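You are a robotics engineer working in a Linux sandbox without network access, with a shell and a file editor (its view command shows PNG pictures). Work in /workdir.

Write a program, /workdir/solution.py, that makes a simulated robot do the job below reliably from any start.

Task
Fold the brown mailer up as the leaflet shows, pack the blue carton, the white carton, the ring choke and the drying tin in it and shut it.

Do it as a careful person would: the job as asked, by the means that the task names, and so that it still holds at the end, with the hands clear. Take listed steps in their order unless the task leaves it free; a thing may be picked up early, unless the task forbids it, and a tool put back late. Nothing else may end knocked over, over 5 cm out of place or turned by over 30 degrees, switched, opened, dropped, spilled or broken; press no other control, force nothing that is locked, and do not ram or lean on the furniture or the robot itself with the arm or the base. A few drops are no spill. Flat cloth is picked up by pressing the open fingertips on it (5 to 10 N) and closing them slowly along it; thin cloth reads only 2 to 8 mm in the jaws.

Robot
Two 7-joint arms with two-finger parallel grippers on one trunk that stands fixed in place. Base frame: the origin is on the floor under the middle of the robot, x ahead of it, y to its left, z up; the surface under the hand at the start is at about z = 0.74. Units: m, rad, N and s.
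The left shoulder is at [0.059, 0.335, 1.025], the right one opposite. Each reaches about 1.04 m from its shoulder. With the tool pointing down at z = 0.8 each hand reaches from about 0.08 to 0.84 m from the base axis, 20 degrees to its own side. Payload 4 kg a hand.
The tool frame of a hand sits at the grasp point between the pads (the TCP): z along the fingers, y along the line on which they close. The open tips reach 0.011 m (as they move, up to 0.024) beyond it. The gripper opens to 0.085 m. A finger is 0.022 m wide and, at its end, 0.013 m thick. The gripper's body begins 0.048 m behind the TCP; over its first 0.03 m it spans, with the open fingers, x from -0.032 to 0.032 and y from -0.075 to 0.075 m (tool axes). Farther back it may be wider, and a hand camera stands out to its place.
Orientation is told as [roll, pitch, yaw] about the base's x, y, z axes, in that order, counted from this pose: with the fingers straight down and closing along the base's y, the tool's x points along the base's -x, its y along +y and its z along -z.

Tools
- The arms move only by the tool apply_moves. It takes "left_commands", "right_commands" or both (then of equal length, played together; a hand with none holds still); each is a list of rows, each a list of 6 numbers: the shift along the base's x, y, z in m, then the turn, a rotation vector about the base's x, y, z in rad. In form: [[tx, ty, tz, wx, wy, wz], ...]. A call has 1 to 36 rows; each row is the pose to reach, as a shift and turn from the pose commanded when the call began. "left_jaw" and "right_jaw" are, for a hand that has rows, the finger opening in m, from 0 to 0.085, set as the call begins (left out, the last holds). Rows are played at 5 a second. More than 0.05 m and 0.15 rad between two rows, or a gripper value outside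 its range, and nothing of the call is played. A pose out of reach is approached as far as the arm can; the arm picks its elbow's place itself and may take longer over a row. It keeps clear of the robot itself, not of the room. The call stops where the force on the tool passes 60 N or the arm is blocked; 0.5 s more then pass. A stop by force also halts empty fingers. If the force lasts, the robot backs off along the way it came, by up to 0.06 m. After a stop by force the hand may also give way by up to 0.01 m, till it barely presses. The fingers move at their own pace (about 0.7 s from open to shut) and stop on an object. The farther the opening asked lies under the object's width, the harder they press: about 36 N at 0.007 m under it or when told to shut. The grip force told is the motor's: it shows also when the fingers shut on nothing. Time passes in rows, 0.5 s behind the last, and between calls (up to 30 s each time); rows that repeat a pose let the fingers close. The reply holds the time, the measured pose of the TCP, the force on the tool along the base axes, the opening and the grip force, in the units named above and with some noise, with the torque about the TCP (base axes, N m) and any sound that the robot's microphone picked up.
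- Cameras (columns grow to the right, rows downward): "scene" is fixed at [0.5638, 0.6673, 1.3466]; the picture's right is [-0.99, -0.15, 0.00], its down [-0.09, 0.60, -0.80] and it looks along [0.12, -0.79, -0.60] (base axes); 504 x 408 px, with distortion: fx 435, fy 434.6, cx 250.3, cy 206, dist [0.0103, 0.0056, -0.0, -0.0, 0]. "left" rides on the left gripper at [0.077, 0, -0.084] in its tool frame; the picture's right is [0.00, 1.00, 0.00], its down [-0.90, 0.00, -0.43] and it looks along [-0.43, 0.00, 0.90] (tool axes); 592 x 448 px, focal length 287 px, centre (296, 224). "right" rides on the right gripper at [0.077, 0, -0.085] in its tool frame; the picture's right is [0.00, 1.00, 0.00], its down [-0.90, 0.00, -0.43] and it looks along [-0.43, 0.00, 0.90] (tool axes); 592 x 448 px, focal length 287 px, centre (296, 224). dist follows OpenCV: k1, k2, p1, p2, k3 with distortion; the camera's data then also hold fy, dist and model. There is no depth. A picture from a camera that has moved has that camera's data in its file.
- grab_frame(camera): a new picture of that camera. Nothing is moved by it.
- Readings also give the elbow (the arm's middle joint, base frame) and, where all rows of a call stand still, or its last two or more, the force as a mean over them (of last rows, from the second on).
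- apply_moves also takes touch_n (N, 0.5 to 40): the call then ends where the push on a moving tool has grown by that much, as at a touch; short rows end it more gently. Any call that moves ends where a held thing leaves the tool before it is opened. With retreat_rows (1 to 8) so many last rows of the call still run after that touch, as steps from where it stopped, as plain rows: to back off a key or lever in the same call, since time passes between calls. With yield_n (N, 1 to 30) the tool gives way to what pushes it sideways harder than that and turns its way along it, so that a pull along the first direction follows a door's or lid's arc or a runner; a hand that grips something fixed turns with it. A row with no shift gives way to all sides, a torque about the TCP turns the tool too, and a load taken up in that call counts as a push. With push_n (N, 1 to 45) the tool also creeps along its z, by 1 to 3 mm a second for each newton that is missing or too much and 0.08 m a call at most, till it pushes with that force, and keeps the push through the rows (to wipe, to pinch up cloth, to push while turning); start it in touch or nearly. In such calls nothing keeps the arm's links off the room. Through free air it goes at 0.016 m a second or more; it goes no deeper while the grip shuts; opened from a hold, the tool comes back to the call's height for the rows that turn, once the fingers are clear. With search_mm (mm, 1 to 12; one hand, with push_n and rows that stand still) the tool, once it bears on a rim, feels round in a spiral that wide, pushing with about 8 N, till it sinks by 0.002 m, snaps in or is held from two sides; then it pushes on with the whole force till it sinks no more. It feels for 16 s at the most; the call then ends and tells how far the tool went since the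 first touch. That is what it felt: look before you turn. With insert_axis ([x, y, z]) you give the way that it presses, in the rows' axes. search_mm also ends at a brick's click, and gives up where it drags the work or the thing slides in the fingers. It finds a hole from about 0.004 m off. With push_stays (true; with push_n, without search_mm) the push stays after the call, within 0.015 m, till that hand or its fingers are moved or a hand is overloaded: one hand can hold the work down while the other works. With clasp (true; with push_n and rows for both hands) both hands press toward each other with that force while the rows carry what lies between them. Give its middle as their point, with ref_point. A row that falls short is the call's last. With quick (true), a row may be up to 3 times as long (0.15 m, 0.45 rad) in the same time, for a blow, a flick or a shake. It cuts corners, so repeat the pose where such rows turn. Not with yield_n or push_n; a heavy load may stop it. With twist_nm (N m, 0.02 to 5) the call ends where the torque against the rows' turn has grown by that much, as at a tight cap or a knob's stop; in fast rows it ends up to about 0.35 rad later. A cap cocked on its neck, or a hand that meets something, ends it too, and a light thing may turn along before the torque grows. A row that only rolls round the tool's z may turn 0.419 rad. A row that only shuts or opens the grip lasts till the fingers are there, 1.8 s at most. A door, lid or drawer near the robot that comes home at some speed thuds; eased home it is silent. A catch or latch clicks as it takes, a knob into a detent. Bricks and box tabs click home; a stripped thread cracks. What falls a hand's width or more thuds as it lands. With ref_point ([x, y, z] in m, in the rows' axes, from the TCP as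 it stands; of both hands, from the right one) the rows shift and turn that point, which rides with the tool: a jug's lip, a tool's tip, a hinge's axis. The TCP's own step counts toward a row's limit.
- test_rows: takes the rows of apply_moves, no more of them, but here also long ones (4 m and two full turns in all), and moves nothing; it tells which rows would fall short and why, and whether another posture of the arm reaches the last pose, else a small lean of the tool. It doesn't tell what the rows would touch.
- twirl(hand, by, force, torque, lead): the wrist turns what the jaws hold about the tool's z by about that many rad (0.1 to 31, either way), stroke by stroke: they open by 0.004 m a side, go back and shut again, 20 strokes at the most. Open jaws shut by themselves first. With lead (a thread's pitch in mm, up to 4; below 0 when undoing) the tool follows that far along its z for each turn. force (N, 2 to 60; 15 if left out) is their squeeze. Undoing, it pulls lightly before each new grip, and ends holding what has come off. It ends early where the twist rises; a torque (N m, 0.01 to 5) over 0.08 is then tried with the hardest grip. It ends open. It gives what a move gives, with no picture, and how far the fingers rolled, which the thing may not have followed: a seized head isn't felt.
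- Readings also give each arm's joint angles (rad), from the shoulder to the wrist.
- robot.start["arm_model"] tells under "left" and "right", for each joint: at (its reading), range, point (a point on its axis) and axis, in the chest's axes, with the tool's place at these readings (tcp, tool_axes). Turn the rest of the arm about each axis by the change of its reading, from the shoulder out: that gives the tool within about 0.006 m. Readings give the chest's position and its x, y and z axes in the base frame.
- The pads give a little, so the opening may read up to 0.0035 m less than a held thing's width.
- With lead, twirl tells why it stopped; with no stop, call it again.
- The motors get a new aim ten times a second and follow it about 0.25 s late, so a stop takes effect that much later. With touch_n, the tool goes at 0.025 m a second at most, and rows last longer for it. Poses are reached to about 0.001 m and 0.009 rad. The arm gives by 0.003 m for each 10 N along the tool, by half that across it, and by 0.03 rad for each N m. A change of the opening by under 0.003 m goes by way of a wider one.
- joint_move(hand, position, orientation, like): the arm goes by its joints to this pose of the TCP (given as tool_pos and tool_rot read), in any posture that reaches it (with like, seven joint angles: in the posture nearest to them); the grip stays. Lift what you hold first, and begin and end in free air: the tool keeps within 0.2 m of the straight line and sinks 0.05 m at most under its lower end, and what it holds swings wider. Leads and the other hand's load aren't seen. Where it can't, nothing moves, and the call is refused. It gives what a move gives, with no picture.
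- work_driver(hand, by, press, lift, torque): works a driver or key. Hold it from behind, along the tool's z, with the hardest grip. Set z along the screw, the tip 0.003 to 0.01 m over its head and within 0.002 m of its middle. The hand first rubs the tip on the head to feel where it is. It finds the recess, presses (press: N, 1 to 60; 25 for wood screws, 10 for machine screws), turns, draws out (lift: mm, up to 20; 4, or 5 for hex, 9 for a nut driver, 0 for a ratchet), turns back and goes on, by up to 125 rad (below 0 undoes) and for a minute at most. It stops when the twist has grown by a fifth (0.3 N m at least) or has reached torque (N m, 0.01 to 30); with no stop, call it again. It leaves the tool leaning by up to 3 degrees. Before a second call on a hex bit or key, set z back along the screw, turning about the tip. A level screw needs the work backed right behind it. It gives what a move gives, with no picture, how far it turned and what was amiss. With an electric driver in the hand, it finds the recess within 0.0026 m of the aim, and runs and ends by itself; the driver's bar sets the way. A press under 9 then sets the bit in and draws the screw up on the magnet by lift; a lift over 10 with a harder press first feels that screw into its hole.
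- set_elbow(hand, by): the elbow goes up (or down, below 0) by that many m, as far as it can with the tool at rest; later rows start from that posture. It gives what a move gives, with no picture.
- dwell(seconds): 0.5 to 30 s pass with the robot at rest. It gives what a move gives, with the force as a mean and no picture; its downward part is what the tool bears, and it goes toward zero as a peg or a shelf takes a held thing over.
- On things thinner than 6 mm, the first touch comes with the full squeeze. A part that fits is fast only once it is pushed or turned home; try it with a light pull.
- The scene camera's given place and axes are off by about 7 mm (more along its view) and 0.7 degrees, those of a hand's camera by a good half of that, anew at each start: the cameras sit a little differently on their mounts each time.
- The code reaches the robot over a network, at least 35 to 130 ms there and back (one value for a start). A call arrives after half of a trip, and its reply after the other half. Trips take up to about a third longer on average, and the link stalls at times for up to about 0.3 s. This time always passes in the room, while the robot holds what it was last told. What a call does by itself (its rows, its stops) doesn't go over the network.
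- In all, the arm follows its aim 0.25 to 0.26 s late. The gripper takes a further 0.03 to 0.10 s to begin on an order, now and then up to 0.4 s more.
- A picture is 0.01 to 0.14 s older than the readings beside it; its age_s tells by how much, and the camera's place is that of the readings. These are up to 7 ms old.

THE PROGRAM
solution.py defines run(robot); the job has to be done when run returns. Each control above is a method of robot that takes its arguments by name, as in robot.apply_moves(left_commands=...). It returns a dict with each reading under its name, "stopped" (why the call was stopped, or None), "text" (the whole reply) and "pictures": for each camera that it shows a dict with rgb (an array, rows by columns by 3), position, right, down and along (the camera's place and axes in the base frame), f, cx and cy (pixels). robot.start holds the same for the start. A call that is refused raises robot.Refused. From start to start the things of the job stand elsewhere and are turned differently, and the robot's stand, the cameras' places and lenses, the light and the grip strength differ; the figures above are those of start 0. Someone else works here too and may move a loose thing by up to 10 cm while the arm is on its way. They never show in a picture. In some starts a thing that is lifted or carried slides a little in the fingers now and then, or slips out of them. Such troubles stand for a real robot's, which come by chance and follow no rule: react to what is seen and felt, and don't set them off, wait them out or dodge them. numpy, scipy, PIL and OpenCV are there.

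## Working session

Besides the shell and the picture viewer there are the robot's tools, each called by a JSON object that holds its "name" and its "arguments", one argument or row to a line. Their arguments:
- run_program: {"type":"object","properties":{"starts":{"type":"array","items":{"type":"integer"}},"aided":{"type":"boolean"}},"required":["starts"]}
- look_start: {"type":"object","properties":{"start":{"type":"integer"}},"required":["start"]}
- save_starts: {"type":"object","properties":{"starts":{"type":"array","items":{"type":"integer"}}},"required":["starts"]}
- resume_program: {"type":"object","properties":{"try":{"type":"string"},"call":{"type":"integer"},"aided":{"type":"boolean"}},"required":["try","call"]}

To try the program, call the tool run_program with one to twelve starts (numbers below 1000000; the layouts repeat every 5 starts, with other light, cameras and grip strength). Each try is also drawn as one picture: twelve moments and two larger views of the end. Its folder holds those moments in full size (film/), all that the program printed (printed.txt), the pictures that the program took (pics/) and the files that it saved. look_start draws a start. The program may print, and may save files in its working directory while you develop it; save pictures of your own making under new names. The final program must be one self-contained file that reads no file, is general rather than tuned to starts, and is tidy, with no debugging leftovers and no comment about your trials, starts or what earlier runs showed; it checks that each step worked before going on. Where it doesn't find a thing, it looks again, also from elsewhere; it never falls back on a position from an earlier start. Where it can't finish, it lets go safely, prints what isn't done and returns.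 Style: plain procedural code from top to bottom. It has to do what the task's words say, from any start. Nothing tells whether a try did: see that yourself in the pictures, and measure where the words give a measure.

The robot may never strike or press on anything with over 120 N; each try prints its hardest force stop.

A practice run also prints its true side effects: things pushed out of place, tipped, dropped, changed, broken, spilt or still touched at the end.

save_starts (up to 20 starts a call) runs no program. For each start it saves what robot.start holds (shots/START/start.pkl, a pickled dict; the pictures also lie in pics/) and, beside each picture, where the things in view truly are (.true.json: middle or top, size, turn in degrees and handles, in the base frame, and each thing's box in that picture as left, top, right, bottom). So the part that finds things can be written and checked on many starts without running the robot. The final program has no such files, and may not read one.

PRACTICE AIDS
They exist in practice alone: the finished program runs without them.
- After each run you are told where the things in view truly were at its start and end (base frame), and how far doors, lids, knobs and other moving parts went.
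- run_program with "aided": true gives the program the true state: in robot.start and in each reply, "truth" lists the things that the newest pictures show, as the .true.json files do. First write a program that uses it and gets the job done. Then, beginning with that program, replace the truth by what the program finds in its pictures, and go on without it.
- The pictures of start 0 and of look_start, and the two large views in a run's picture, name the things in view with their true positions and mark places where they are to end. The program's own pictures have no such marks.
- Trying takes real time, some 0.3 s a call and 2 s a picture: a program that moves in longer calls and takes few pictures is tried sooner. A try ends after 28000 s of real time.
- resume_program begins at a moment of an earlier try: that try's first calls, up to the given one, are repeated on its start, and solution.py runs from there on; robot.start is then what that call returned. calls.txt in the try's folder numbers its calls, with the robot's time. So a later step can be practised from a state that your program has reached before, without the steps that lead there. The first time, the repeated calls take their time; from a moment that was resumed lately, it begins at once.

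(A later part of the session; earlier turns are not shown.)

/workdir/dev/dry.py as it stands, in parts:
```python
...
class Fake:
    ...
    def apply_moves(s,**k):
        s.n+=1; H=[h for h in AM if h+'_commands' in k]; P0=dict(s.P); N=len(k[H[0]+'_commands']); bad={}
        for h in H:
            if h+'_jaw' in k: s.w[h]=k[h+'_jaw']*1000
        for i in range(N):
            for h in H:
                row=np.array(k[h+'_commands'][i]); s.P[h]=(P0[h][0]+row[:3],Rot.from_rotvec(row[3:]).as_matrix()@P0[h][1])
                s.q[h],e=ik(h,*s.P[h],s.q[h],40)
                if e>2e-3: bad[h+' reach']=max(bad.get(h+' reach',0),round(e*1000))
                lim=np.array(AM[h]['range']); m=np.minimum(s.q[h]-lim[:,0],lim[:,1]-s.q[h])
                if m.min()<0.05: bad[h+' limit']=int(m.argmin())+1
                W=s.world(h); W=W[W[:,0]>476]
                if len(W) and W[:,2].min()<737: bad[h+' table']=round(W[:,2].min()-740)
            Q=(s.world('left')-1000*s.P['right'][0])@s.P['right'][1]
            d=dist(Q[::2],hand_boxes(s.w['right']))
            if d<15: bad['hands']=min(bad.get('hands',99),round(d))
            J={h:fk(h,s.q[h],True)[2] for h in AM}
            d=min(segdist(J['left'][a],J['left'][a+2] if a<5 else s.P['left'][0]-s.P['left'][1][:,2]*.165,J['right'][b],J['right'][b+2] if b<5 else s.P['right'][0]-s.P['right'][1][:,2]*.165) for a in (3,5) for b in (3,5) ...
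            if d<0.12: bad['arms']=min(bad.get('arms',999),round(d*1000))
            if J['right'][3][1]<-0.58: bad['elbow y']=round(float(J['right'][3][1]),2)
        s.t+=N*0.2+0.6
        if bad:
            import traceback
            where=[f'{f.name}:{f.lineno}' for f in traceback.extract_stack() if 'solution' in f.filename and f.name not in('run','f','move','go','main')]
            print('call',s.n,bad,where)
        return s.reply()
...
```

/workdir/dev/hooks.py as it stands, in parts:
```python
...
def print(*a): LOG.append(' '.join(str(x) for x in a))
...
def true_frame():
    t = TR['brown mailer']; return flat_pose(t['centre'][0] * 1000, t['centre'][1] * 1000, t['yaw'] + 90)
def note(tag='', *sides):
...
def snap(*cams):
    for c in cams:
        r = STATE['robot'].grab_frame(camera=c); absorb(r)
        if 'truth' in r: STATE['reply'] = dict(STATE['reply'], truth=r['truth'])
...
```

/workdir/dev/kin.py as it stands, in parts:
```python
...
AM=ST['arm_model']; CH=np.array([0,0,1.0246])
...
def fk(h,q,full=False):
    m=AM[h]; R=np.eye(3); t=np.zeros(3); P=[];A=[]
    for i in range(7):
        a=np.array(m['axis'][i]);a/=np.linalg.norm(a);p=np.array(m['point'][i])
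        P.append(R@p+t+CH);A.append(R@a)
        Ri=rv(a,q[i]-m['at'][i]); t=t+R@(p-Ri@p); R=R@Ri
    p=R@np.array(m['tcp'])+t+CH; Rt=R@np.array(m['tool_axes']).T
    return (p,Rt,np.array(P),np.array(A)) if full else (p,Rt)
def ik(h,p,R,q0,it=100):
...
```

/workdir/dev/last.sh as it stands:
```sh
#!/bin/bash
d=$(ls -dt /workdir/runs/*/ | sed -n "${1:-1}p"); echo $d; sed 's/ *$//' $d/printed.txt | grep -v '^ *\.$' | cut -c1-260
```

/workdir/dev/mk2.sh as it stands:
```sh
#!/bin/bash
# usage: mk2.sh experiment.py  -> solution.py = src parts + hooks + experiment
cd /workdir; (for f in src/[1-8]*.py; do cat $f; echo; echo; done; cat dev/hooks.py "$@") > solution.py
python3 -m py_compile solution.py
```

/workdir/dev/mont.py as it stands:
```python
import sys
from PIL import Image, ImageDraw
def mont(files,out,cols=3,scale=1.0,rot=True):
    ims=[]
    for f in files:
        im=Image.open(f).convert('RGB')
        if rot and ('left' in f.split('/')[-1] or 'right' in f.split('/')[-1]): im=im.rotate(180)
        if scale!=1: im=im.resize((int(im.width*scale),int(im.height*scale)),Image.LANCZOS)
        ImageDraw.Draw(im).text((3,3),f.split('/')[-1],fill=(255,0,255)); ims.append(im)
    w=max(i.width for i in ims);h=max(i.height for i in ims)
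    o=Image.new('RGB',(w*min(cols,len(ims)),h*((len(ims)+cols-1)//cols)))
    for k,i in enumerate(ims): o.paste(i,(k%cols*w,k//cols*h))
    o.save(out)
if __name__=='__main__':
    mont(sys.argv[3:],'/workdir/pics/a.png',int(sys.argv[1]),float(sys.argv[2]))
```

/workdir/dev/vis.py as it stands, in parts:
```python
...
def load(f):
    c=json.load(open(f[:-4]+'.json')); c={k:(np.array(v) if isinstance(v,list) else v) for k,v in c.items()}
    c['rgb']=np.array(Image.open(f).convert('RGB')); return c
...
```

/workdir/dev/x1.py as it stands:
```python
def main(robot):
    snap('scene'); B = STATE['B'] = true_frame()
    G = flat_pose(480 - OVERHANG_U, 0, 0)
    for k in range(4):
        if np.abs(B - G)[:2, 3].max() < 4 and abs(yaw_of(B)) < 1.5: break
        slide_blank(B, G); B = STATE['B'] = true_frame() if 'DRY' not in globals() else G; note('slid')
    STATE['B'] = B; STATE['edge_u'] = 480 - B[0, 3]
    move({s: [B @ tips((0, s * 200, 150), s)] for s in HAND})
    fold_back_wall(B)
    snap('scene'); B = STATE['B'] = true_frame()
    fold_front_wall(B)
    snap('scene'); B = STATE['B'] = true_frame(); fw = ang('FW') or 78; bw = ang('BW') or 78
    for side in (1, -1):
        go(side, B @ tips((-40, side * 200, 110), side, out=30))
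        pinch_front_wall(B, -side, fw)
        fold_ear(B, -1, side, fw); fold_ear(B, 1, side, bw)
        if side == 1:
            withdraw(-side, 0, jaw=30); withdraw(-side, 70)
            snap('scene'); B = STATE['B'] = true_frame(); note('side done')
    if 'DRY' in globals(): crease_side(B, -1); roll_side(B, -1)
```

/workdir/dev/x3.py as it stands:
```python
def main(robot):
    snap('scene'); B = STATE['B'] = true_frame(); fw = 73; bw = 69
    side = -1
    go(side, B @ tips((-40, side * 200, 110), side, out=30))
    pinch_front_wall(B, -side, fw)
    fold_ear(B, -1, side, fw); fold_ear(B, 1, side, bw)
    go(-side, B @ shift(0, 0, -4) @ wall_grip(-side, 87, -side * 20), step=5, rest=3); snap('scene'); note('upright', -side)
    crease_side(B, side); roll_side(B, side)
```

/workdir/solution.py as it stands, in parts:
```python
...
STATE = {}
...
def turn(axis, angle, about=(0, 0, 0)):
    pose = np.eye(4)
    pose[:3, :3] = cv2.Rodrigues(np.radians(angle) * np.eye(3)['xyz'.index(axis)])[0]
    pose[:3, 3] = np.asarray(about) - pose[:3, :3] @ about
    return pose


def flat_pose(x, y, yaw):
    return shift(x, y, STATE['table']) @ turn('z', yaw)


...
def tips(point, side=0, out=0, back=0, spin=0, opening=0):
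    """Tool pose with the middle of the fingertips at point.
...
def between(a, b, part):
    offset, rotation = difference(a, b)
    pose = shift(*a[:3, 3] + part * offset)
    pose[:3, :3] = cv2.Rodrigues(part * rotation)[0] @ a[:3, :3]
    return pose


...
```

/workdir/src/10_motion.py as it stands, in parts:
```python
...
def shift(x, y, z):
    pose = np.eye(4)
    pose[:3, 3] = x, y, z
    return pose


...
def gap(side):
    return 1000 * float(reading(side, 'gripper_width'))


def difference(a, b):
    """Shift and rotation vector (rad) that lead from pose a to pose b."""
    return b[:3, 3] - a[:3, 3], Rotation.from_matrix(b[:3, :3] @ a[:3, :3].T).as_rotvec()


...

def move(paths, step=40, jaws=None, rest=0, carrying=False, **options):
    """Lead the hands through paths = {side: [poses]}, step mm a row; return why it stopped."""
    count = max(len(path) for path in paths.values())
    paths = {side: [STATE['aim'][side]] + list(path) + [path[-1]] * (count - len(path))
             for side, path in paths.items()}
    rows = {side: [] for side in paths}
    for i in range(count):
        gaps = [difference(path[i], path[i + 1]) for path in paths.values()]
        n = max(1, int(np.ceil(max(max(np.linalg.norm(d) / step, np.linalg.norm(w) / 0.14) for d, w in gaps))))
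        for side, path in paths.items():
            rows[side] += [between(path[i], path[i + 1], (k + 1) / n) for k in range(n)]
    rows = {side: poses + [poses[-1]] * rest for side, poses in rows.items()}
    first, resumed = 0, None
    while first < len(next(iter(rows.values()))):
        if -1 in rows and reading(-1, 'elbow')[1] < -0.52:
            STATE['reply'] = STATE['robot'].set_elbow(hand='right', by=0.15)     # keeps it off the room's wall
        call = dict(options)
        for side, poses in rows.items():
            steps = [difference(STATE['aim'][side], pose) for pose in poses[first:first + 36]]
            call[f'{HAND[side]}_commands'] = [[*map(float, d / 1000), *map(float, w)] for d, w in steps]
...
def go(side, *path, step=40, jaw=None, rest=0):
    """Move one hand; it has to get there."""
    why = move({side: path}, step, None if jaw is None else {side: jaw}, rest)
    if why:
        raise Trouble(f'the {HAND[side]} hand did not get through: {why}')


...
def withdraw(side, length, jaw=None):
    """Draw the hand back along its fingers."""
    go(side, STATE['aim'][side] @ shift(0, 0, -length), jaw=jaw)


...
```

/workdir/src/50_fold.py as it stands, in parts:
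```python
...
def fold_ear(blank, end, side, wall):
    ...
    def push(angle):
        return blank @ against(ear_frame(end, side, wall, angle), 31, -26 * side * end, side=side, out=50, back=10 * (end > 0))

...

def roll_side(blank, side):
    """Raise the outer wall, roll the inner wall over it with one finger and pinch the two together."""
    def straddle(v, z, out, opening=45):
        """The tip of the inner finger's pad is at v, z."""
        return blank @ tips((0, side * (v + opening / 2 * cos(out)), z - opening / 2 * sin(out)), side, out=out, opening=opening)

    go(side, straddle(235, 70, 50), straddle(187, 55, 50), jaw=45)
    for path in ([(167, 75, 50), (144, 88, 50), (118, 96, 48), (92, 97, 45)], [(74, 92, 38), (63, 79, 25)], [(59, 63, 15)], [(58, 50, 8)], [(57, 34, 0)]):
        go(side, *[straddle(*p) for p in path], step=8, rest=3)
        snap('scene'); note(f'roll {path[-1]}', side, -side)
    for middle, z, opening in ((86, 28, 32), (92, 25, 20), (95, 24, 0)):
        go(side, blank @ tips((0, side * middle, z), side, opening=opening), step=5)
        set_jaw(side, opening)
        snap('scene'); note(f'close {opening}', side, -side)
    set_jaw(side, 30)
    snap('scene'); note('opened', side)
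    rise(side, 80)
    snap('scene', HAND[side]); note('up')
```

```bash
cd /workdir && dev/last.sh 1; dev/last.sh 2; ls runs; ls runs/020_start2 runs/020_start2/*; python3 -c "
import pickle
st=pickle.load(open('shots/2/start.pkl','rb'))
print(st['arm_model'])
print(st['truth'] if 'truth' in st else st.keys())
"
```

```text
/workdir/runs/020_start2/
   !2 apply_moves [0.3346, -0.6194, 1.1612]
[5] 177s pinched | l [-65, 21, 25] F[-0.0, -0.1, -0.1] w3.4 | BW=68 FW=73 LBE=81 LFE=85 M[554, 2, 742] y0 t0
[6] 178s pressed | l [-65, 20, 25] F[-1.0, 1.2, 5.2] w3.4 | BW=68 FW=73 LBE=81 LFE=85 M[554, 2, 741] y0 t0
   !7 set_elbow [0.3035, -0.5255, 1.3074]
   !8 apply_moves stopped in row 4 (right hand): the arm was blocked (upper arm on something outside); the commanded pose is now the measured one the right upper arm leant on something, up to 31 N:
   !8 apply_moves [0.2853, -0.6383, 1.2031]
   !8 limit right 7
Traceback (most recent call last):
  File "solution.py", line 385, in run
    robot = Spy(robot); begin(robot); absorb(robot.start); main(robot)
                                                           ~~~~^^^^^^^
  File "solution.py", line 395, in main
    fold_ear(B, -1, side, fw); fold_ear(B, 1, side, bw)
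    ~~~~~~~~^^^^^^^^^^^^^^^^^
  File "solution.py", line 284, in fold_ear
    go(side, shift(0, side * 70, 50) @ start, shift(0, side * 40, 0) @ start, jaw=0)
    ~~^^^^^^^^^^^^^^^^^^^^^^^^^^^^^^^^^^^^^^^^^^^^^^^^^^^^^^^^^^^^^^^^^^^^^^^^^^^^^^
  File "solution.py", line 149, in go
    raise Trouble(f'the {HAND[side]} hand did not get through: {why}')
<run_path>.Trouble: the right hand did not get through: stopped in row 4 (right hand): the arm was blocked (upper arm on something outside); the commanded pose is now the measured one

/workdir/runs/019_start2/
[5] 30s tipped | r [-111, 1, -3] F[0.7, 0.7, 2.1] w50.2 | FW=-4 M[548, 0, 766] y0 t19
[9] 40s held | l [170, 79, 91] F[0.2, 0.2, -2.5] w20.0 | r [-7, 2, 13] F[2.3, -0.7, 11.0] w50.1 | BW=29 FW=2 L=8 M[551, 1, 743] y0 t2
[11] 47s lid | l [-42, 80, 84] F[4.2, -0.8, 7.0] w21.4 | r [-9, 3, 12] F[-0.9, -0.1, 7.9] w50.1 | BW=136 L=2 LBE=-2 M[549, 1, 741] y1 t0
[17] 76s back done |  M[549, 1, 741] y1 t0
[21] 86s hold | r [-24, 14, 6] F[-3.7, -3.0, 15.7] w0.0 | BW=78 M[549, 1, 741] y1 t0
[23] 90s front 40 | l [-96, 18, 17] F[-1.7, 0.8, -6.0] w0.0 | r [-23, 15, 6] F[-1.3, -1.8, 15.0] w0.0 | BW=77 FW=39 M[550, 2, 741] y0 t0
[24] 92s front 85 | l [-71, 18, 40] F[-3.7, -0.2, -2.6] w0.0 | r [-22, 15, 6] F[-0.0, -0.7, 14.3] w0.0 | BW=76 FW=81 M[551, 2, 741] y0 t0
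[26] 97s hold | l [-97, 18, 16] F[0.2, 0.1, -0.1] w0.0 | r [16, 14, 6] F[-4.2, -3.7, 15.4] w0.0 | BW=76 FW=40 M[551, 3, 741] y0 t0
[27] 99s front 85 | l [-71, 18, 39] F[-2.9, 0.2, -2.6] w0.0 | r [18, 15, 6] F[-1.1, -1.7, 14.3] w0.0 | BW=75 FW=78 M[554, 3, 741] y0 t0
[28] 102s front 135 | l [-35, 17, 34] F[-3.4, 0.9, 1.7] w0.0 | r [18, 15, 6] F[-0.6, -1.3, 14.1] w0.0 | BW=75 FW=123 M[554, 4, 741] y0 t0
[34] 125s front done | BW=75 FW=73 M[553, 3, 741] y0 t0
[39] 132s pinched | r [-66, -19, 25] F[-0.0, -0.1, 0.1] w3.0 | BW=75 FW=73 M[553, 3, 742] y0 t0
[40] 134s pressed | r [-66, -19, 25] F[-0.4, -0.0, 4.6] w3.0 | BW=75 FW=73 M[553, 3, 741] y0 t0
[43] 140s ear 90 | l [-37, 102, 36] F[-0.0, 1.2, -0.6] w0.0 | r [-65, -19, 24] F[0.5, -0.0, 4.7] w3.4 | BW=75 FW=73 LFE=90 M[555, 2, 741] y-1 t0
[44] 142s ear 150 | l [-42, 74, 35] F[0.6, 0.7, 0.2] w0.0 | r [-65, -19, 24] F[0.1, -0.5, 4.8] w2.7 | BW=75 FW=72 LFE=151 M[555, 2, 742] y-1 t0
[47] 148s ear done | BW=75 FW=73 LFE=87 M[554, 3, 741] y0 t0
[50] 155s ear 90 | l [37, 103, 34] F[1.0, 1.0, -0.5] w0.0 | r [-66, -20, 24] F[-2.4, -2.2, 6.7] w2.7 | BW=86 FW=74 LBE=89 LFE=87 M[552, 2, 743] y0 t1
[51] 158s ear 150 | l [42, 73, 34] F[-0.4, 0.5, 0.3] w0.0 | r [-66, -20, 24] F[-1.1, -1.8, 5.4] w3.1 | BW=70 FW=73 LBE=140 LFE=87 M[554, 2, 741] y-1 t0
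[54] 164s ear done | BW=69 FW=73 LBE=80 LFE=87 M[554, 2, 741] y-1 t0
[57] 166s side done | FW=73 LBE=80 LFE=87 M[553, 2, 741] y0 t0
   !58 elbow [0.3329, -0.6252, 1.1598]
   !59 elbow [0.3315, -0.6207, 1.162]
   !60 elbow [0.3315, -0.6207, 1.162]
   !61 elbow [0.3315, -0.6207, 1.162]
[61] 177s pinched | l [-65, 19, 26] F[0.3, -0.1, 0.2] w3.3 | BW=69 FW=73 LBE=80 LFE=87 M[554, 2, 742] y0 t0
   !62 elbow [0.3315, -0.6207, 1.162]
[62] 178s pressed | l [-65, 19, 25] F[-1.0, 1.3, 5.7] w3.3 | BW=69 FW=72 LBE=80 LFE=87 M[555, 2, 741] y0 t0
   !63 apply_moves stopped in row 2 (right hand): the arm was blocked; the commanded pose is now the measured one the right upper arm leant on something, up to 78 N:
   !63 elbow [0.3373, -0.6207, 1.1508]
Traceback (most recent call last):
  File "solution.py", line 383, in run
    robot = Spy(robot); begin(robot); absorb(robot.start); main(robot)
                                                           ~~~~^^^^^^^
  File "solution.py", line 403, in main
    fold_ear(B, -1, side, fw); fold_ear(B, 1, side, bw)
    ~~~~~~~~^^^^^^^^^^^^^^^^^
  File "solution.py", line 282, in fold_ear
    go(side, shift(0, side * 70, 50) @ start, shift(0, side * 40, 0) @ start, jaw=0)
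    ~~^^^^^^^^^^^^^^^^^^^^^^^^^^^^^^^^^^^^^^^^^^^^^^^^^^^^^^^^^^^^^^^^^^^^^^^^^^^^^^
  File "solution.py", line 147, in go
    raise Trouble(f'the {HAND[side]} hand did not get through: {why}')
<run_path>.Trouble: the right hand did not get through: stopped in row 2 (right hand): the arm was blocked; the commanded pose is now the measured one

002_start0
003_start0
004_start0
005_start0
006_start0
007_start0
007_start10
007_start15
007_start5
008_start0
008_start10
009_start10
010_start10
011_start0
011_start10
011_start15
011_start5
012_start2
013_start2
014_start2
015_start2
016_start2
017_start2
018_start2
019_start2
020_start2
runs/020_start2/calls.txt
runs/020_start2/film.png
runs/020_start2/printed.txt
runs/020_start2/solution.py

runs/020_start2:
calls.txt
film
film.png
pics
printed.txt
solution.py

runs/020_start2/film:
00_15s.png
01_27s.png
02_40s.png
03_62s.png
04_80s.png
05_92s.png
06_118s.png
07_132s.png
08_148s.png
09_165s.png
10_167s.png
11_183s.png

runs/020_start2/pics:
089_scene.json
089_scene.png
090_scene.json
090_scene.png
{'left': {'at': [-0.15115, 0.42918, -0.61209, 1.4495, 0.24801, 1.34059, 2.66739], 'range': [[-3.05433, 3.05433], [-2.19911, 2.19911], [-3.05433, 3.05433], [0.03491, 2.53073], [-3.05433, 3.05433], [-2.04204, 2.04204], [-3.05433, 3.05433]], 'point': [[0.06, 0.33, -0.1284], [0.0592, 0.3353, 0.0], [0.1448, 0.3548, 0.1913], [0.2288, 0.3623, 0.3841], [0.4068, 0.2639, 0.3381], [0.4985, 0.2166, 0.314], [0.4984, 0.2164, 0.1465]], 'axis': [[0.0, 0.0, -1.0], [-0.1505, 0.9886, 0.0], [0.4114, 0.0626, 0.9093], [0.3933, 0.8878, -0.2391], [0.866, -0.445, -0.228], [0.4571, 0.8894, 0.0], [0.0001, -0.0001, -1.0]], 'slides': [False, False, False, False, False, False, False], 'tcp': [0.4984, 0.2164, 0.0045], 'tool_axes': [[-1.0, 0.0004, -0.0001], [0.0004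, 1.0, -0.0001], [0.0001, -0.0001, -1.0]]}, 'right': {'at': [-0.42987, 0.55693, -1.03742, 1.55526, 0.49114, 1.31127, 2.47139], 'range': [[-3.05433, 3.05433], [-2.19911, 2.19911], [-3.05433, 3.05433], [0.03491, 2.53073], [-3.05433, 3.05433], [-2.04204, 2.04204], [-3.05433, 3.05433]], 'point': [[0.06, -0.33, -0.1284], [0.0578, -0.3349, 0.0], [0.1562, -0.387, 0.1786], [0.2544, -0.4285, 0.3601], [0.4096, -0.2987, 0.3097], [0.4899, -0.235, 0.2826], [0.49, -0.2349, 0.1152]], 'axis': [[0.0, 0.0, 1.0], [0.4168, 0.909, 0.0], [-0.4805, 0.2203, -0.8488], [-0.4525, 0.7668, 0.4552], [-0.7586, -0.5994, 0.2556], [-0.6202, 0.7845, -0.0009], [-0.0013, 0.0001, 1.0]], 'slides': [False, False, False, False, False, False, False], 'tcp': [0.4902, -0.2349, -0.0269], 'tool_axes': [[-1.0, 0.0013, -0.0013], [0.0013, 1.0, -0.0001], [0.0013, -0.0001, -1.0]]}}
dict_keys(['stopped', 'text', 'time', 'left_tool_pos', 'left_tool_rot', 'left_force', 'left_torque', 'left_gripper_width', 'left_grasp_force', 'left_joint angles', 'left_elbow', 'right_tool_pos', 'right_tool_rot', 'right_force', 'right_torque', 'right_gripper_width', 'right_grasp_force', 'right_joint angles', 'right_elbow', 'chest position', 'chest axes', 'pictures', 'arm_model'])
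```

View /workdir/start0/pics/000_scene.png

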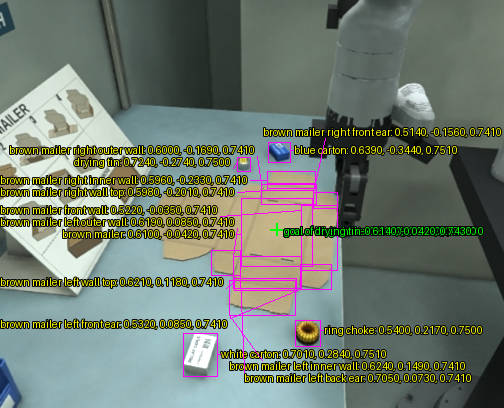

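```bash
cd /workdir && cat > dev/j7.py <<'EOF'
import sys; sys.path.insert(0,'/workdir/dev'); sys.path.insert(0,'/workdir')
import numpy as np, kin
from kin import *
import solution as m
m.STATE['table']=740
for h in AM: AM[h]['range'][6]=[-9,9]
def post(h,P,ey):
    """joint angles with the elbow at lateral offset ey from shoulder"""
    q=np.array(AM[h]['at']); p0,R0_=fk(h,q); P0=np.eye(4);P0[:3,:3]=R0_;P0[:3,3]=p0*1000
    for t in np.linspace(0,1,12):
        Q=m.between(P0,P,t); q,e=ik(h,Q[:3,3]/1000,Q[:3,:3],q)
    s=1 if h=='left' else -1
    for _ in range(60):
        y=s*fk(h,q,True)[2][3][1]
        if abs(y-ey)<0.01: break
        c=[]
        for d in(-0.05,0.05):
            q2,e=ik(h,P[:3,3]/1000,P[:3,:3],q+np.array([d,0,d*0,0,0,0,0])*1.0); c.append((abs(s*fk(h,q2,True)[2][3][1]-ey),q2))
        q=min(c,key=lambda x:x[0])[1]
    return q,fk(h,q,True)[2][3]
for side,h in((-1,'right'),(1,'left')):
  for yaw in (0,15,30):
    for out,v,z in ((50,200,50),(50,110,80),(35,200,50),(25,70,70),(0,90,30)):
        row=[]
        for pitch in (0,15,-15):
            B=m.flat_pose(552,0,side*yaw); P=B@m.tips((0,side*v,z),side,out=out,opening=45); P=P@m.turn('y',pitch)
            row.append([round(float(post(h,P,ey)[0][6]),2) for ey in(0.42,0.54)])
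        print(h,yaw,out,v,row)
EOF
python3 -W ignore dev/j7.py
```

```text
right 0 50 200 [[3.17, 3.17], [3.25, 3.25], [2.98, 2.98]]
right 0 50 110 [[2.99, 2.99], [3.1, 2.99], [2.72, 2.72]]
right 0 35 200 [[3.02, 3.02], [3.11, 2.92], [2.77, 2.77]]
right 0 25 70 [[2.48, 2.2], [2.57, 2.43], [1.98, 1.76]]
right 0 0 90 [[1.95, 1.95], [2.2, 2.2], [1.6, 1.6]]
right 15 50 200 [[2.87, 2.87], [3.09, 3.09], [2.14, 2.14]]
right 15 50 110 [[2.64, 2.64], [2.91, 2.91], [1.93, 2.66]]
right 15 35 200 [[2.68, 2.68], [2.93, 2.92], [1.89, 2.5]]
right 15 25 70 [[2.05, 1.79], [2.43, 2.12], [1.27, 1.27]]
right 15 0 90 [[1.64, 1.64], [1.9, 1.9], [1.29, 1.29]]
right 30 50 200 [[2.04, 2.08], [2.76, 2.76], [3.89, 3.89]]
right 30 50 110 [[1.78, 2.52], [2.57, 2.57], [2.44, 2.72]]
right 30 35 200 [[1.9, 2.27], [2.6, 2.6], [3.29, 3.29]]
right 30 25 70 [[1.33, 1.33], [2.13, 1.79], [1.05, 1.05]]
right 30 0 90 [[1.33, 1.33], [1.61, 1.61], [1.0, 1.0]]
left 0 50 200 [[3.45, 3.45], [3.49, 3.39], [3.25, 3.25]]
left 0 50 110 [[3.27, 3.26], [3.35, 3.09], [2.99, 2.99]]
left 0 35 200 [[3.3, 3.04], [3.35, 3.02], [3.03, 3.03]]
left 0 25 70 [[2.57, 2.31], [2.67, 2.51], [2.04, 2.04]]
left 0 0 90 [[2.01, 2.01], [2.25, 2.25], [1.64, 1.64]]
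left 15 50 200 [[3.15, 3.15], [3.39, 3.39], [2.61, 2.61]]
left 15 50 110 [[2.92, 2.92], [3.21, 3.17], [2.22, 2.66]]
left 15 35 200 [[2.97, 2.8], [3.23, 2.93], [2.21, 2.74]]
left 15 25 70 [[2.13, 1.96], [2.49, 2.23], [1.76, 1.76]]
left 15 0 90 [[1.7, 1.7], [1.96, 1.96], [1.33, 1.33]]
left 30 50 200 [[2.49, 2.49], [3.05, 3.05], [3.87, 3.87]]
left 30 50 110 [[2.24, 2.58], [2.86, 2.86], [2.43, 2.83]]
left 30 35 200 [[2.29, 2.55], [2.91, 2.79], [3.38, 3.26]]
left 30 25 70 [[1.6, 1.6], [2.25, 1.95], [1.42, 1.42]]
left 30 0 90 [[1.39, 1.39], [1.68, 1.68], [1.05, 1.05]]
```

```bash
cd /workdir && python3 - <<'EOF'
import re
p='src/10_motion.py'; s=open(p).read()
s=s.replace('''def move(paths,''','''def spin_of(side, pose):
    """How far the hand is turned about its fingers, within the range of its wrist."""
    x, z = pose[:3, 0], pose[:3, 2]
    level = x + x[2] / (1 - z[2]) * (z - (0, 0, 1))
    return (side * np.degrees(np.arctan2(-level[1], -level[0])) + 45) % 360 - 45


def blend(side, a, b, count):
    """count poses that lead from a to b, turning the wrist the way that it can go."""
    spin = spin_of(side, b) - spin_of(side, a)
    b = b @ turn('z', side * spin)
    return [between(a, b, part) @ turn('z', -side * spin * part) for part in np.arange(1, count + 1) / count]


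def rows_needed(side, a, b, step):
    poses = blend(side, a, b, 8)
    return max(np.linalg.norm(b[:3, 3] - a[:3, 3]) / step, 8 * np.linalg.norm(difference(a, poses[0])[1]) / 0.135)


def move(paths,''')
s=s.replace('''        gaps = [difference(path[i], path[i + 1]) for path in paths.values()]
        n = max(1, int(np.ceil(max(max(np.linalg.norm(d) / step, np.linalg.norm(w) / 0.14) for d, w in gaps))))
        for side, path in paths.items():
            rows[side] += [between(path[i], path[i + 1], (k + 1) / n) for k in range(n)]
''','''        n = max(1, int(np.ceil(max(rows_needed(side, path[i], path[i + 1], step) for side, path in paths.items()))))
        for side, path in paths.items():
            rows[side] += blend(side, path[i], path[i + 1], n)
''')
open(p,'w').write(s)
p='src/50_fold.py'; s=open(p).read()
s=s.replace("side=side, out=50, back=10 * (end > 0))","side=side, out=50, back=15 * (end > 0), spin=180)")
s=s.replace("side, out=out, opening=opening)\n\n    go(side, straddle","side, out=out, back=20, spin=180, opening=opening)\n\n    go(side, straddle")
s=s.replace("tips((0, side * middle, z), side, opening=opening)","tips((0, side * middle, z), side, back=20, spin=180, opening=opening)")
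open(p,'w').write(s)
for p in('dev/x1.py','dev/x3.py'):
    s=open(p).read(); s=s.replace("tips((-40, side * 200, 110), side, out=30))","tips((-40, side * 220, 120), side, out=30, spin=180))"); open(p,'w').write(s)
EOF
cat > /tmp/t.py <<'EOF'
import sys; sys.path.insert(0,'/workdir')
import solution as m, numpy as np
for side in (1,-1):
    for sp in (0,90,180,270):
        P=m.tips((0,0,0),side,out=50,back=20,spin=sp); print(side,sp,round(m.spin_of(side,P),1),end=' | ')
    a=m.tips((0,0,0),side,out=20,spin=0); b=m.tips((100,0,0),side,out=50,back=20,spin=270)
    L=m.blend(side,a,b,8); print([round(m.spin_of(side,p)) for p in L], np.abs(L[-1]-b).max())
EOF
dev/mk2.sh dev/x1.py; python3 /tmp/t.py; python3 -W ignore dev/dry.py
```

```text
1 0 9.4 | 1 90 99.4 | 1 180 189.4 | 1 270 279.4 | [35, 70, 105, 140, 175, 210, 244, 279] 1.1102230246251565e-16
-1 0 9.4 | -1 90 99.4 | -1 180 189.4 | -1 270 279.4 | [35, 70, 105, 140, 175, 210, 244, 279] 1.1102230246251565e-16
call 13 {'right table': -3} ['fold_back_wall:226']
call 14 {'left limit': 7} ['fold_back_wall:228']
call 25 {'right table': -7} ['fold_front_wall:259']
call 28 {'hands': 4} ['fold_front_wall:263']
call 29 {'hands': 12} ['fold_front_wall:265']
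call 30 {'right table': -7} ['fold_front_wall:266']
call 32 {'hands': 7} ['fold_front_wall:269']
call 35 {'hands': 15} ['fold_front_wall:273']
call 67 {'elbow y': -0.59} ['fold_ear:302']
call 100 {'arms': 89} ['roll_side:345']
call 102 {'arms': 92} ['roll_side:348']
call 103 {'arms': 95} ['roll_side:349', 'set_jaw:171']
call 105 {'arms': 98} ['roll_side:348']
call 106 {'arms': 100} ['roll_side:349', 'set_jaw:171']
call 108 {'arms': 103} ['roll_side:348']
call 109 {'arms': 103} ['roll_side:349', 'set_jaw:171']
call 111 {'arms': 103} ['roll_side:351', 'set_jaw:171']
call 113 {'arms': 107} ['roll_side:353', 'rise:175']
calls 115 time 227
```

```bash
cd /workdir && python3 - <<'EOF'
p='dev/dry.py'; s=open(p).read()
s=s.replace("            print('call',s.n,bad,where)","            print('call',s.n,bad,where,*([{h:(J[h][3].round(2).tolist(),J[h][5].round(2).tolist()) for h in AM}] if 'arms' in bad else []))")
open(p,'w').write(s)
EOF
python3 -W ignore dev/dry.py | tail -11 | head -3
```

```text
call 67 {'elbow y': -0.59} ['fold_ear:302']
call 100 {'arms': 89} ['roll_side:345'] {'left': ([0.22, -0.0, 1.23], [0.43, 0.16, 1.06]), 'right': ([0.22, -0.07, 1.31], [0.44, -0.08, 1.09])}
call 102 {'arms': 92} ['roll_side:348'] {'left': ([0.22, -0.0, 1.23], [0.43, 0.16, 1.06]), 'right': ([0.23, -0.07, 1.31], [0.44, -0.09, 1.08])}
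```

```bash
cd /workdir && python3 - <<'EOF'
p='dev/hooks.py'; s=open(p).read()
s=s.replace("""w{gap(side):.1f}\"""","""w{gap(side):.1f} e{r[h + '_elbow'][1]:.2f}\"""")
open(p,'w').write(s)
EOF
dev/mk2.sh dev/x3.py
```

```text
(no output)
```

{"name": "resume_program", "arguments": {
  "try": "runs/019_start2",
  "call": 66,
  "aided": true
}}

```text
start 2: the program ran to its end; ended at 259 s after 57 calls; force stops 0; side effects: sp box front is still touched; picture: runs/021_start2/film.png
truly, at the start (base frame, m): brown mailer middle [0.602, 0.003, 0.741], turned -96.0 degrees; blue carton middle [0.609, -0.319, 0.751], turned -85.0 degrees; brown mailer inside top [0.606, 0.002, 0.743], turned -96.0 degrees; white carton middle [0.649, 0.289, 0.751], turned -58.0 degrees; ring choke middle [0.727, 0.217, 0.75], turned -57.0 degrees; drying tin middle [0.731, -0.298, 0.75], turned -84.0 degrees; brown mailer right inner wall middle [0.581, -0.188, 0.741], turned to 0.0 degrees (shut 90.0, open 0.0); brown mailer right wall top middle [0.585, -0.156, 0.741], turned to 0.0 degrees (shut 90.0, open 0.0); brown mailer right front ear middle [0.503, -0.108, 0.741], turned to -0.0 degrees (shut 90.0, open 0.0); brown mailer right outer wall middle [0.588, -0.124, 0.741], turned to -0.0 degrees (shut 90.0, open 0.0); brown mailer left front ear middle [0.529, 0.133, 0.741], turned to -0.0 degrees (shut 90.0, open 0.0); brown mailer left inner wall middle [0.623, 0.193, 0.741], turned to 0.0 degrees (shut 90.0, open 0.0); brown mailer left wall top middle [0.62, 0.162, 0.741], turned to 0.0 degrees (shut 90.0, open 0.0); brown mailer left outer wall middle [0.616, 0.13, 0.741], turned to -0.0 degrees (shut 90.0, open 0.0); brown mailer right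 back ear middle [0.675, -0.127, 0.741], turned to 0.0 degrees (shut 90.0, open 0.0); brown mailer front wall middle [0.515, 0.012, 0.741], turned to 0.0 degrees (shut 90.0, open 0.0)
truly, at the end (base frame, m): brown mailer middle [0.554, 0.002, 0.742], turned -90.0 degrees; blue carton middle [0.609, -0.319, 0.751], turned -85.0 degrees; brown mailer inside top [0.558, 0.002, 0.743], turned -90.0 degrees; white carton middle [0.649, 0.289, 0.751], turned -58.0 degrees; ring choke middle [0.727, 0.217, 0.75], turned -57.0 degrees; drying tin middle [0.731, -0.298, 0.75], turned -84.0 degrees; brown mailer front wall middle [0.493, 0.002, 0.77], turned to 86.6 degrees (shut 90.0, open 0.0); brown mailer right inner wall middle [0.554, -0.117, 0.811], turned to 61.5 degrees (shut 90.0, open 0.0); brown mailer left front ear middle [0.519, 0.099, 0.771], turned to 84.9 degrees (shut 90.0, open 0.0); brown mailer right wall top middle [0.554, -0.137, 0.788], turned to 26.1 degrees (shut 90.0, open 0.0); brown mailer right front ear middle [0.519, -0.096, 0.771], turned to 84.8 degrees (shut 90.0, open 0.0); brown mailer right back ear middle [0.598, -0.097, 0.776], turned to 82.8 degrees (shut 90.0, open 0.0); brown mailer right outer wall middle [0.554, -0.116, 0.763], turned to 47.6 degrees (shut 90.0, open 0.0); brown mailer right lid wing middle [0.652, -0.107, 0.851], turned to 0.0 degrees (shut 90.0, open 0.0); brown mailer left outer wall middle [0.554, 0.129, 0.742], turned to 0.5 degrees (shut 90.0, open 0.0); brown mailer left back ear middle [0.598, 0.101, 0.776], turned to 80.6 degrees (shut 90.0, open 0.0)
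truly, parts that move: brown mailer right inner wall turns from 90 (shut) to 0 (open) degrees: 0 at the start, 0 to 104.9 on the way, 61.5 at the end; brown mailer right wall top turns from 90 (shut) to 0 (open) degrees: 0 at the start, -0.1 to 54 on the way, 26.1 at the end; brown mailer right front ear turns from 90 (shut) to 0 (open) degrees: -0 at the start, -0 to 148.2 on the way, 84.8 at the end; brown mailer right outer wall turns from 90 (shut) to 0 (open) degrees: -0 at the start, -0 to 90.5 on the way, 47.6 at the end; brown mailer left front ear turns from 90 (shut) to 0 (open) degrees: -0 at the start, -0 to 85.1 on the way, 84.9 at the end; brown mailer left inner wall turns from 90 (shut) to 0 (open) degrees: 0 at the start, 0 to 0 on the way, 0 at the end; brown mailer left wall top turns from 90 (shut) to 0 (open) degrees: 0 at the start, 0 to 0.8 on the way, 0.8 at the end; brown mailer left outer wall turns from 90 (shut) to 0 (open) degrees: -0 at the start, -0 to 8.3 on the way, 0.5 at the end
                                                                                                                                                                                                                                                                                                                                                                                                                                                                                                                                                                                                                                                                                                                                                                                                                                                                                                                                                                                                                                                                                                                                                                                                                                                                                                                                                                                                                          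                                                                                                                                                                                                                                                                                                                                                                                                                                                                                                                                                                                                                                                                                                                                                                                                                                                                                                                                                                                                                                                                                                                                                                        .
```

```bash
cd /workdir && dev/last.sh 1; ls runs/021_start2/pics | tr '\n' ' '; python3 dev/mont.py 4 0.9 $(ls runs/021_start2/pics/*scene.png | tail -12)
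```

```text
/workdir/runs/021_start2/
[5] 177s pinched | l [-65, 20, 25] F[-0.0, -0.1, -0.1] w3.4 e0.29 | BW=68 FW=73 LBE=81 LFE=85 M[554, 2, 742] y0 t0
[6] 179s pressed | l [-65, 20, 25] F[-0.0, 1.2, 4.4] w3.4 e0.28 | BW=68 FW=72 LBE=81 LFE=85 M[554, 2, 741] y0 t0
   !7 apply_moves [0.3215, -0.6217, 1.1759]
   !8 set_elbow  right hand out of reach, approached as far as the arm can: row 1
   !8 set_elbow [0.3839, -0.4169, 1.2785]
[10] 188s ear 90 | r [-36, -102, 34] F[-0.2, -1.0, 0.0] w0.0 e-0.37 | l [-64, 20, 25] F[0.7, -0.1, 4.1] w3.4 e0.28 | BW=68 FW=73 LBE=81 LFE=85 RFE=89 M[555, 2, 741] y1 t0
[11] 191s ear 150 | r [-40, -74, 33] F[0.9, -0.5, 0.4] w0.0 e-0.35 | l [-65, 20, 25] F[-0.2, 1.2, 4.6] w3.4 e0.28 | BW=68 FW=72 LBE=81 LFE=85 RFE=148 M[554, 2, 741] y0 t0
[14] 197s ear done | BW=68 FW=73 LBE=81 LFE=85 RFE=85 M[554, 2, 741] y0 t0
[17] 203s ear 90 | r [41, -104, 36] F[0.5, -1.2, -0.4] w0.0 e-0.38 | l [-66, 20, 24] F[-1.2, 1.0, 4.3] w2.6 e0.29 | BW=84 FW=77 LBE=81 LFE=85 RBE=89 RFE=85 M[554, 2, 746] y0 t4
[18] 206s ear 150 | r [48, -72, 33] F[-0.0, -0.6, 0.9] w0.0 e-0.36 | l [-65, 21, 24] F[-0.4, 1.8, 4.3] w3.3 e0.28 | BW=68 FW=73 LFE=85 RBE=145 RFE=85 M[555, 4, 741] y1 t0
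[21] 212s ear done | FW=73 LBE=81 LFE=85 RBE=83 RFE=85 M[554, 3, 742] y0 t0
[23] 213s upright | l [-60, 20, 26] F[-1.4, 0.4, 6.8] w2.7 e0.35 | BW=67 FW=87 LBE=81 LFE=85 RBE=83 RFE=85 M[553, 2, 741] y0 t0
[26] 219s rocked | l [-60, 26, 39] F[0.0, -0.1, 0.5] w2.7 e0.42 | BW=68 FW=86 LBE=81 LFE=85 LOW=8 RBE=83 RFE=85 M[554, 4, 758] y0 t9
[28] 222s flat | r [0, -204, 13] F[0.1, -0.8, -0.1] w0.0 e-0.47 | l [-60, 21, 26] F[-1.5, 1.7, 5.8] w2.7 e0.35 | BW=68 FW=87 LBE=81 LFE=85 RBE=83 RFE=85 RIW=5 ROW=11 RWT=6 M[554, 3, 741] y0 t0
[30] 227s creased | r [2, -79, 97] F[0.5, -2.0, 0.2] w0.0 e-0.40 | l [-59, 21, 25] F[-0.5, 0.5, 5.9] w3.1 e0.35 | BW=68 FW=87 LBE=81 LFE=85 RBE=92 RFE=90 RIW=13 ROW=90 RWT=17 M[555, 4, 741] y0 t0
[31] 230s free | BW=68 FW=87 LBE=81 LFE=85 RBE=83 RFE=85 ROW=45 RWT=5 M[555, 4, 741] y0 t0
[34] 238s roll (92, 97, 45) | r [1, -107, 80] F[0.0, -1.5, -0.4] w45.0 e-0.38 | l [-59, 21, 25] F[-0.4, 1.0, 5.9] w3.1 e0.35 | BW=68 FW=87 LBE=81 LFE=85 RBE=92 RFE=90 RIW=8 ROW=90 RWT=13 M[555, 4, 741] y0 t0
[36] 241s roll (63, 79, 25) | r [2, -83, 70] F[-0.7, -1.7, 2.2] w45.6 e-0.30 | l [-59, 21, 25] F[0.1, 0.7, 5.6] w3.1 e0.35 | BW=68 FW=87 LBE=81 LFE=85 RBE=100 RFE=90 RIW=14 ROW=90 RWT=54 M[555, 4, 741] y1 t0
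[38] 242s roll (59, 63, 15) | r [2, -79, 59] F[-0.4, -1.5, 4.3] w46.4 e-0.20 | l [-59, 21, 25] F[-0.3, 1.1, 5.7] w3.1 e0.35 | BW=68 FW=87 LBE=81 LFE=85 RBE=98 RFE=90 RIW=50 ROW=90 RWT=45 M[555, 4, 741] y1 t0
[40] 244s roll (58, 50, 8) | r [3, -77, 51] F[0.6, 0.4, 7.4] w47.6 e-0.14 | l [-59, 21, 25] F[0.0, 0.7, 5.5] w3.1 e0.35 | BW=68 FW=87 LBE=81 LFE=85 RBE=94 RFE=90 RIW=84 ROW=90 RWT=29 M[555, 4, 741] y1 t0
[42] 246s roll (57, 34, 0) | r [5, -75, 45] F[1.0, 1.0, 18.0] w52.6 e-0.07 | l [-59, 21, 25] F[-0.2, 0.7, 5.1] w3.1 e0.35 | BW=68 FW=87 LBE=81 LFE=85 RBE=89 RFE=89 RIW=101 ROW=89 RWT=20 M[555, 4, 741] y1 t0
[45] 249s close 32 | r [5, -76, 44] F[2.7, 8.7, 19.9] w52.6 e-0.08 | l [-59, 20, 25] F[-0.1, -0.0, 4.9] w3.1 e0.35 | BW=68 FW=87 LBE=81 LFE=85 RBE=89 RFE=89 RIW=102 ROW=89 RWT=19 M[555, 4, 741] y1 t0
[48] 251s close 20 | r [4, -79, 43] F[1.9, 12.7, 20.7] w52.8 e-0.08 | l [-59, 18, 25] F[0.6, -4.1, 3.6] w2.8 e0.35 | BW=69 FW=86 LBE=81 LFE=85 RBE=89 RFE=89 RIW=104 ROW=89 RWT=19 M[555, 0, 741] y0 t0
[51] 254s close 0 | r [4, -81, 42] F[0.4, 13.5, 20.7] w53.3 e-0.09 | l [-59, 16, 25] F[1.0, -6.7, 2.9] w3.0 e0.35 | BW=69 FW=86 LBE=81 LFE=85 RBE=89 RFE=90 RIW=104 ROW=89 RWT=19 M[554, -2, 741] y0 t0
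[53] 256s opened | r [3, -80, 48] F[-4.0, -3.3, 10.2] w39.1 e-0.10 | BW=70 FW=86 LBE=81 LFE=85 RBE=92 RFE=91 RIW=105 ROW=90 RWT=19 M[556, 3, 741] y0 t0
   !54 apply_moves stopped in row 2 (right hand): the held thing left the tool; the commanded pose is now the measured one
[57] 258s up | FW=87 LBE=81 LFE=85 RBE=83 RFE=85 RIW=62 ROW=48 RWT=26 M[554, 2, 742] y0 t0
090_scene.json 090_scene.png 091_scene.json 091_scene.png 104_scene.json 104_scene.png 112_scene.json 112_scene.png 116_scene.json 116_scene.png 119_scene.json 119_scene.png 123_scene.json 123_scene.png 127_scene.json 127_scene.png 129_scene.json 129_scene.png 131_scene.json 131_scene.png 133_scene.json 133_scene.png 135_scene.json 135_scene.png 138_scene.json 138_scene.png 141_scene.json 141_scene.png 144_scene.json 144_scene.png 146_scene.json 146_scene.png 149_scene.json 149_scene.png 150_right.json 150_right.png 
```

View /workdir/pics/a.png

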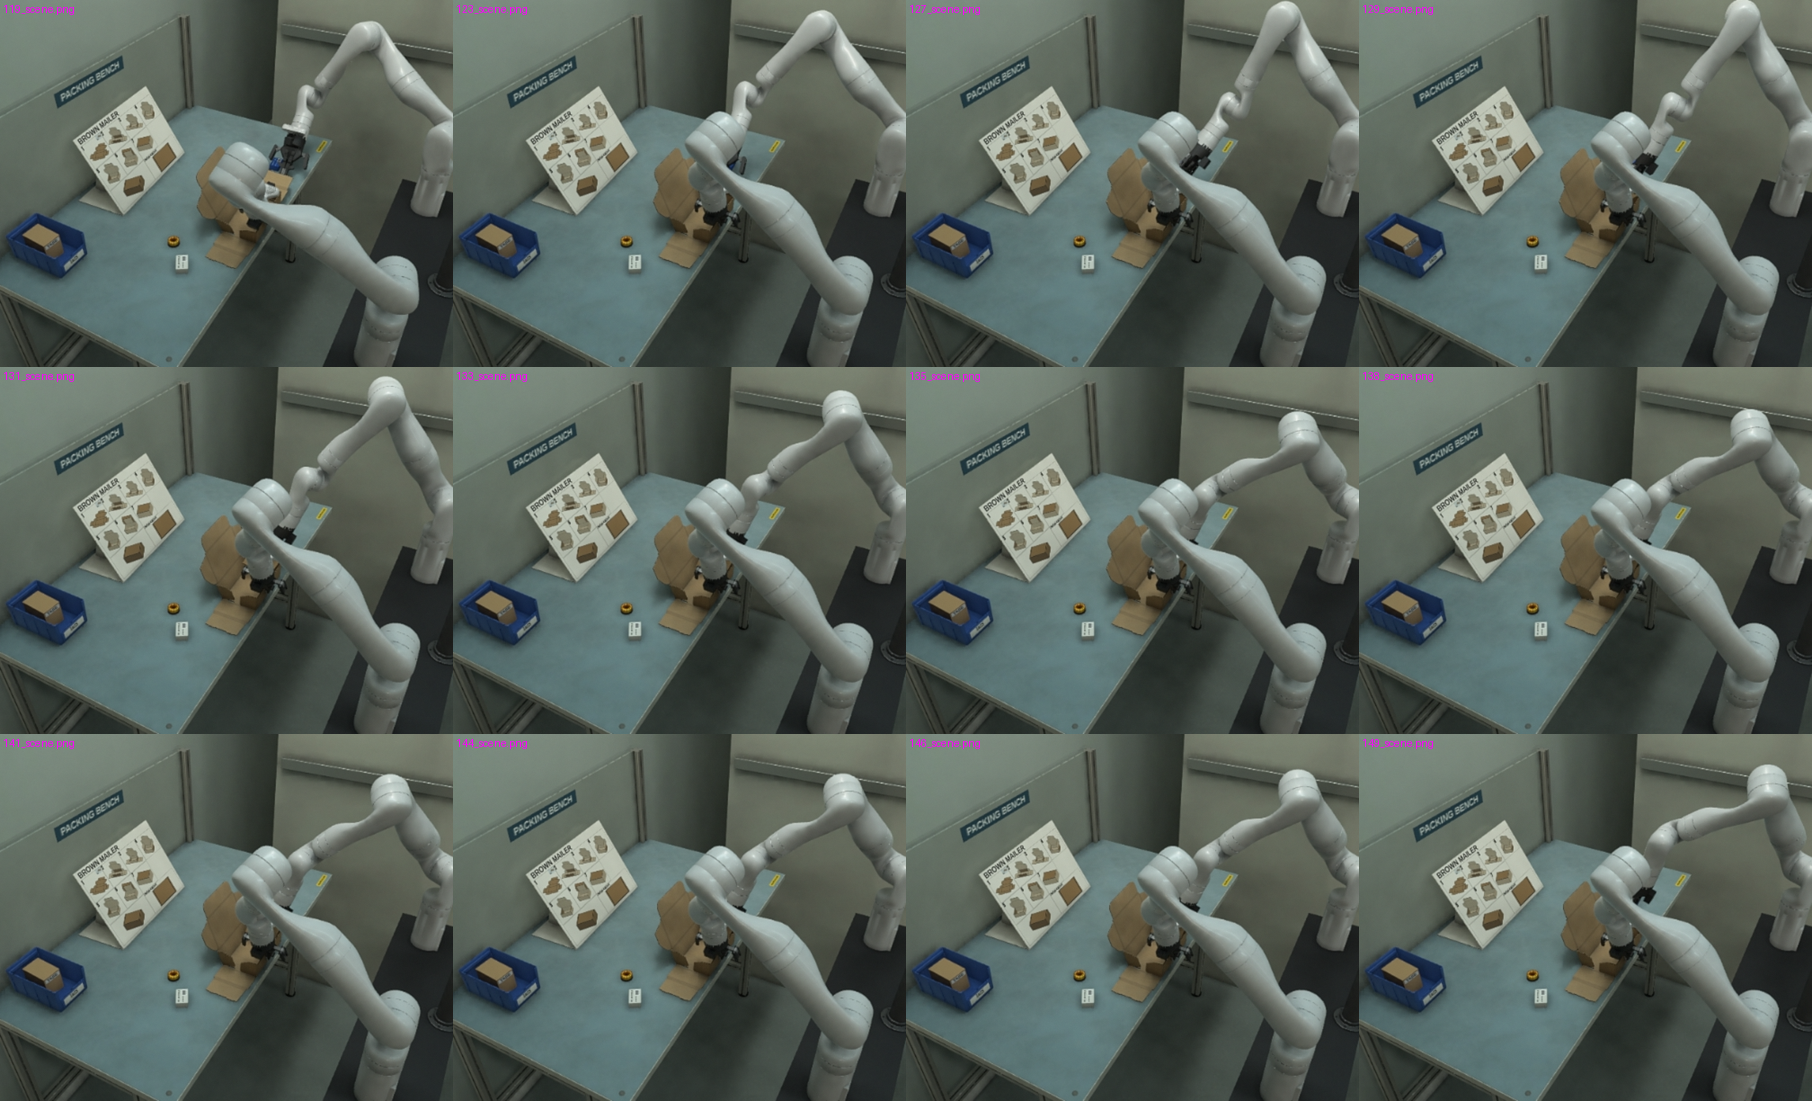

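```bash
cd /workdir
python3 - <<'EOF'
p='src/50_fold.py'; s=open(p).read()
s=s.replace('''def roll_side(''','''def hold_walls_upright(blank, side):
    """Set a fingertip on the top edge of each ear and close: that draws both walls upright."""
    def press(z, opening):
        return blank @ tips((0, side * 99, z), side, out=5, spin=90, opening=opening)

    go(side, shift(-25, 0, 0) @ press(110, 70), press(72, 70), jaw=70)
    for z, opening in ((57, 70), (53, 50), (48.5, 30), (44, 14)):
        go(side, press(z, opening), step=4, jaw=opening, rest=3)
        snap('scene'); note(f'ears {opening}', side)


def roll_side(''')
open(p,'w').write(s)
EOF
grep -n "grab_frame\|apply" runs/021_start2/calls.txt | sed -n 88,100p | cut -c1-150; sed -n 92,102p runs/021_start2/calls.txt | cut -c1-120
cat > dev/x3.py <<'EOF'
def main(robot):
    snap('scene'); B = STATE['B'] = true_frame()
    side = -1
    withdraw(-side, 0, jaw=30); withdraw(-side, 70)
    snap('scene'); B = STATE['B'] = true_frame(); note('free')
    hold_walls_upright(B, -side)
    B = STATE['B'] = true_frame()
    roll_side(B, side)
EOF
sed -i "s/        snap('scene'); note(f'roll {path\[-1\]}', side, -side)/        snap('scene'); note(f'roll {path[-1]}', side, -side)/" src/50_fold.py; dev/mk2.sh dev/x3.py
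```

```text
95:95 227.2 s apply_moves
96:96 227.4 s grab_frame
97:97 230.0 s apply_moves
98:98 233.5 s apply_moves
99:99 237.9 s apply_moves
100:100 238.0 s grab_frame
101:101 240.6 s apply_moves
102:102 240.7 s grab_frame
103:103 242.4 s apply_moves
104:104 242.5 s grab_frame
105:105 244.2 s apply_moves
106:106 244.3 s grab_frame
107:107 246.5 s apply_moves
92 219.1 s grab_frame
93 220.3 s apply_moves
94 222.2 s apply_moves
95 227.2 s apply_moves
96 227.4 s grab_frame
97 230.0 s apply_moves
98 233.5 s apply_moves
99 237.9 s apply_moves
100 238.0 s grab_frame
101 240.6 s apply_moves
102 240.7 s grab_frame
```

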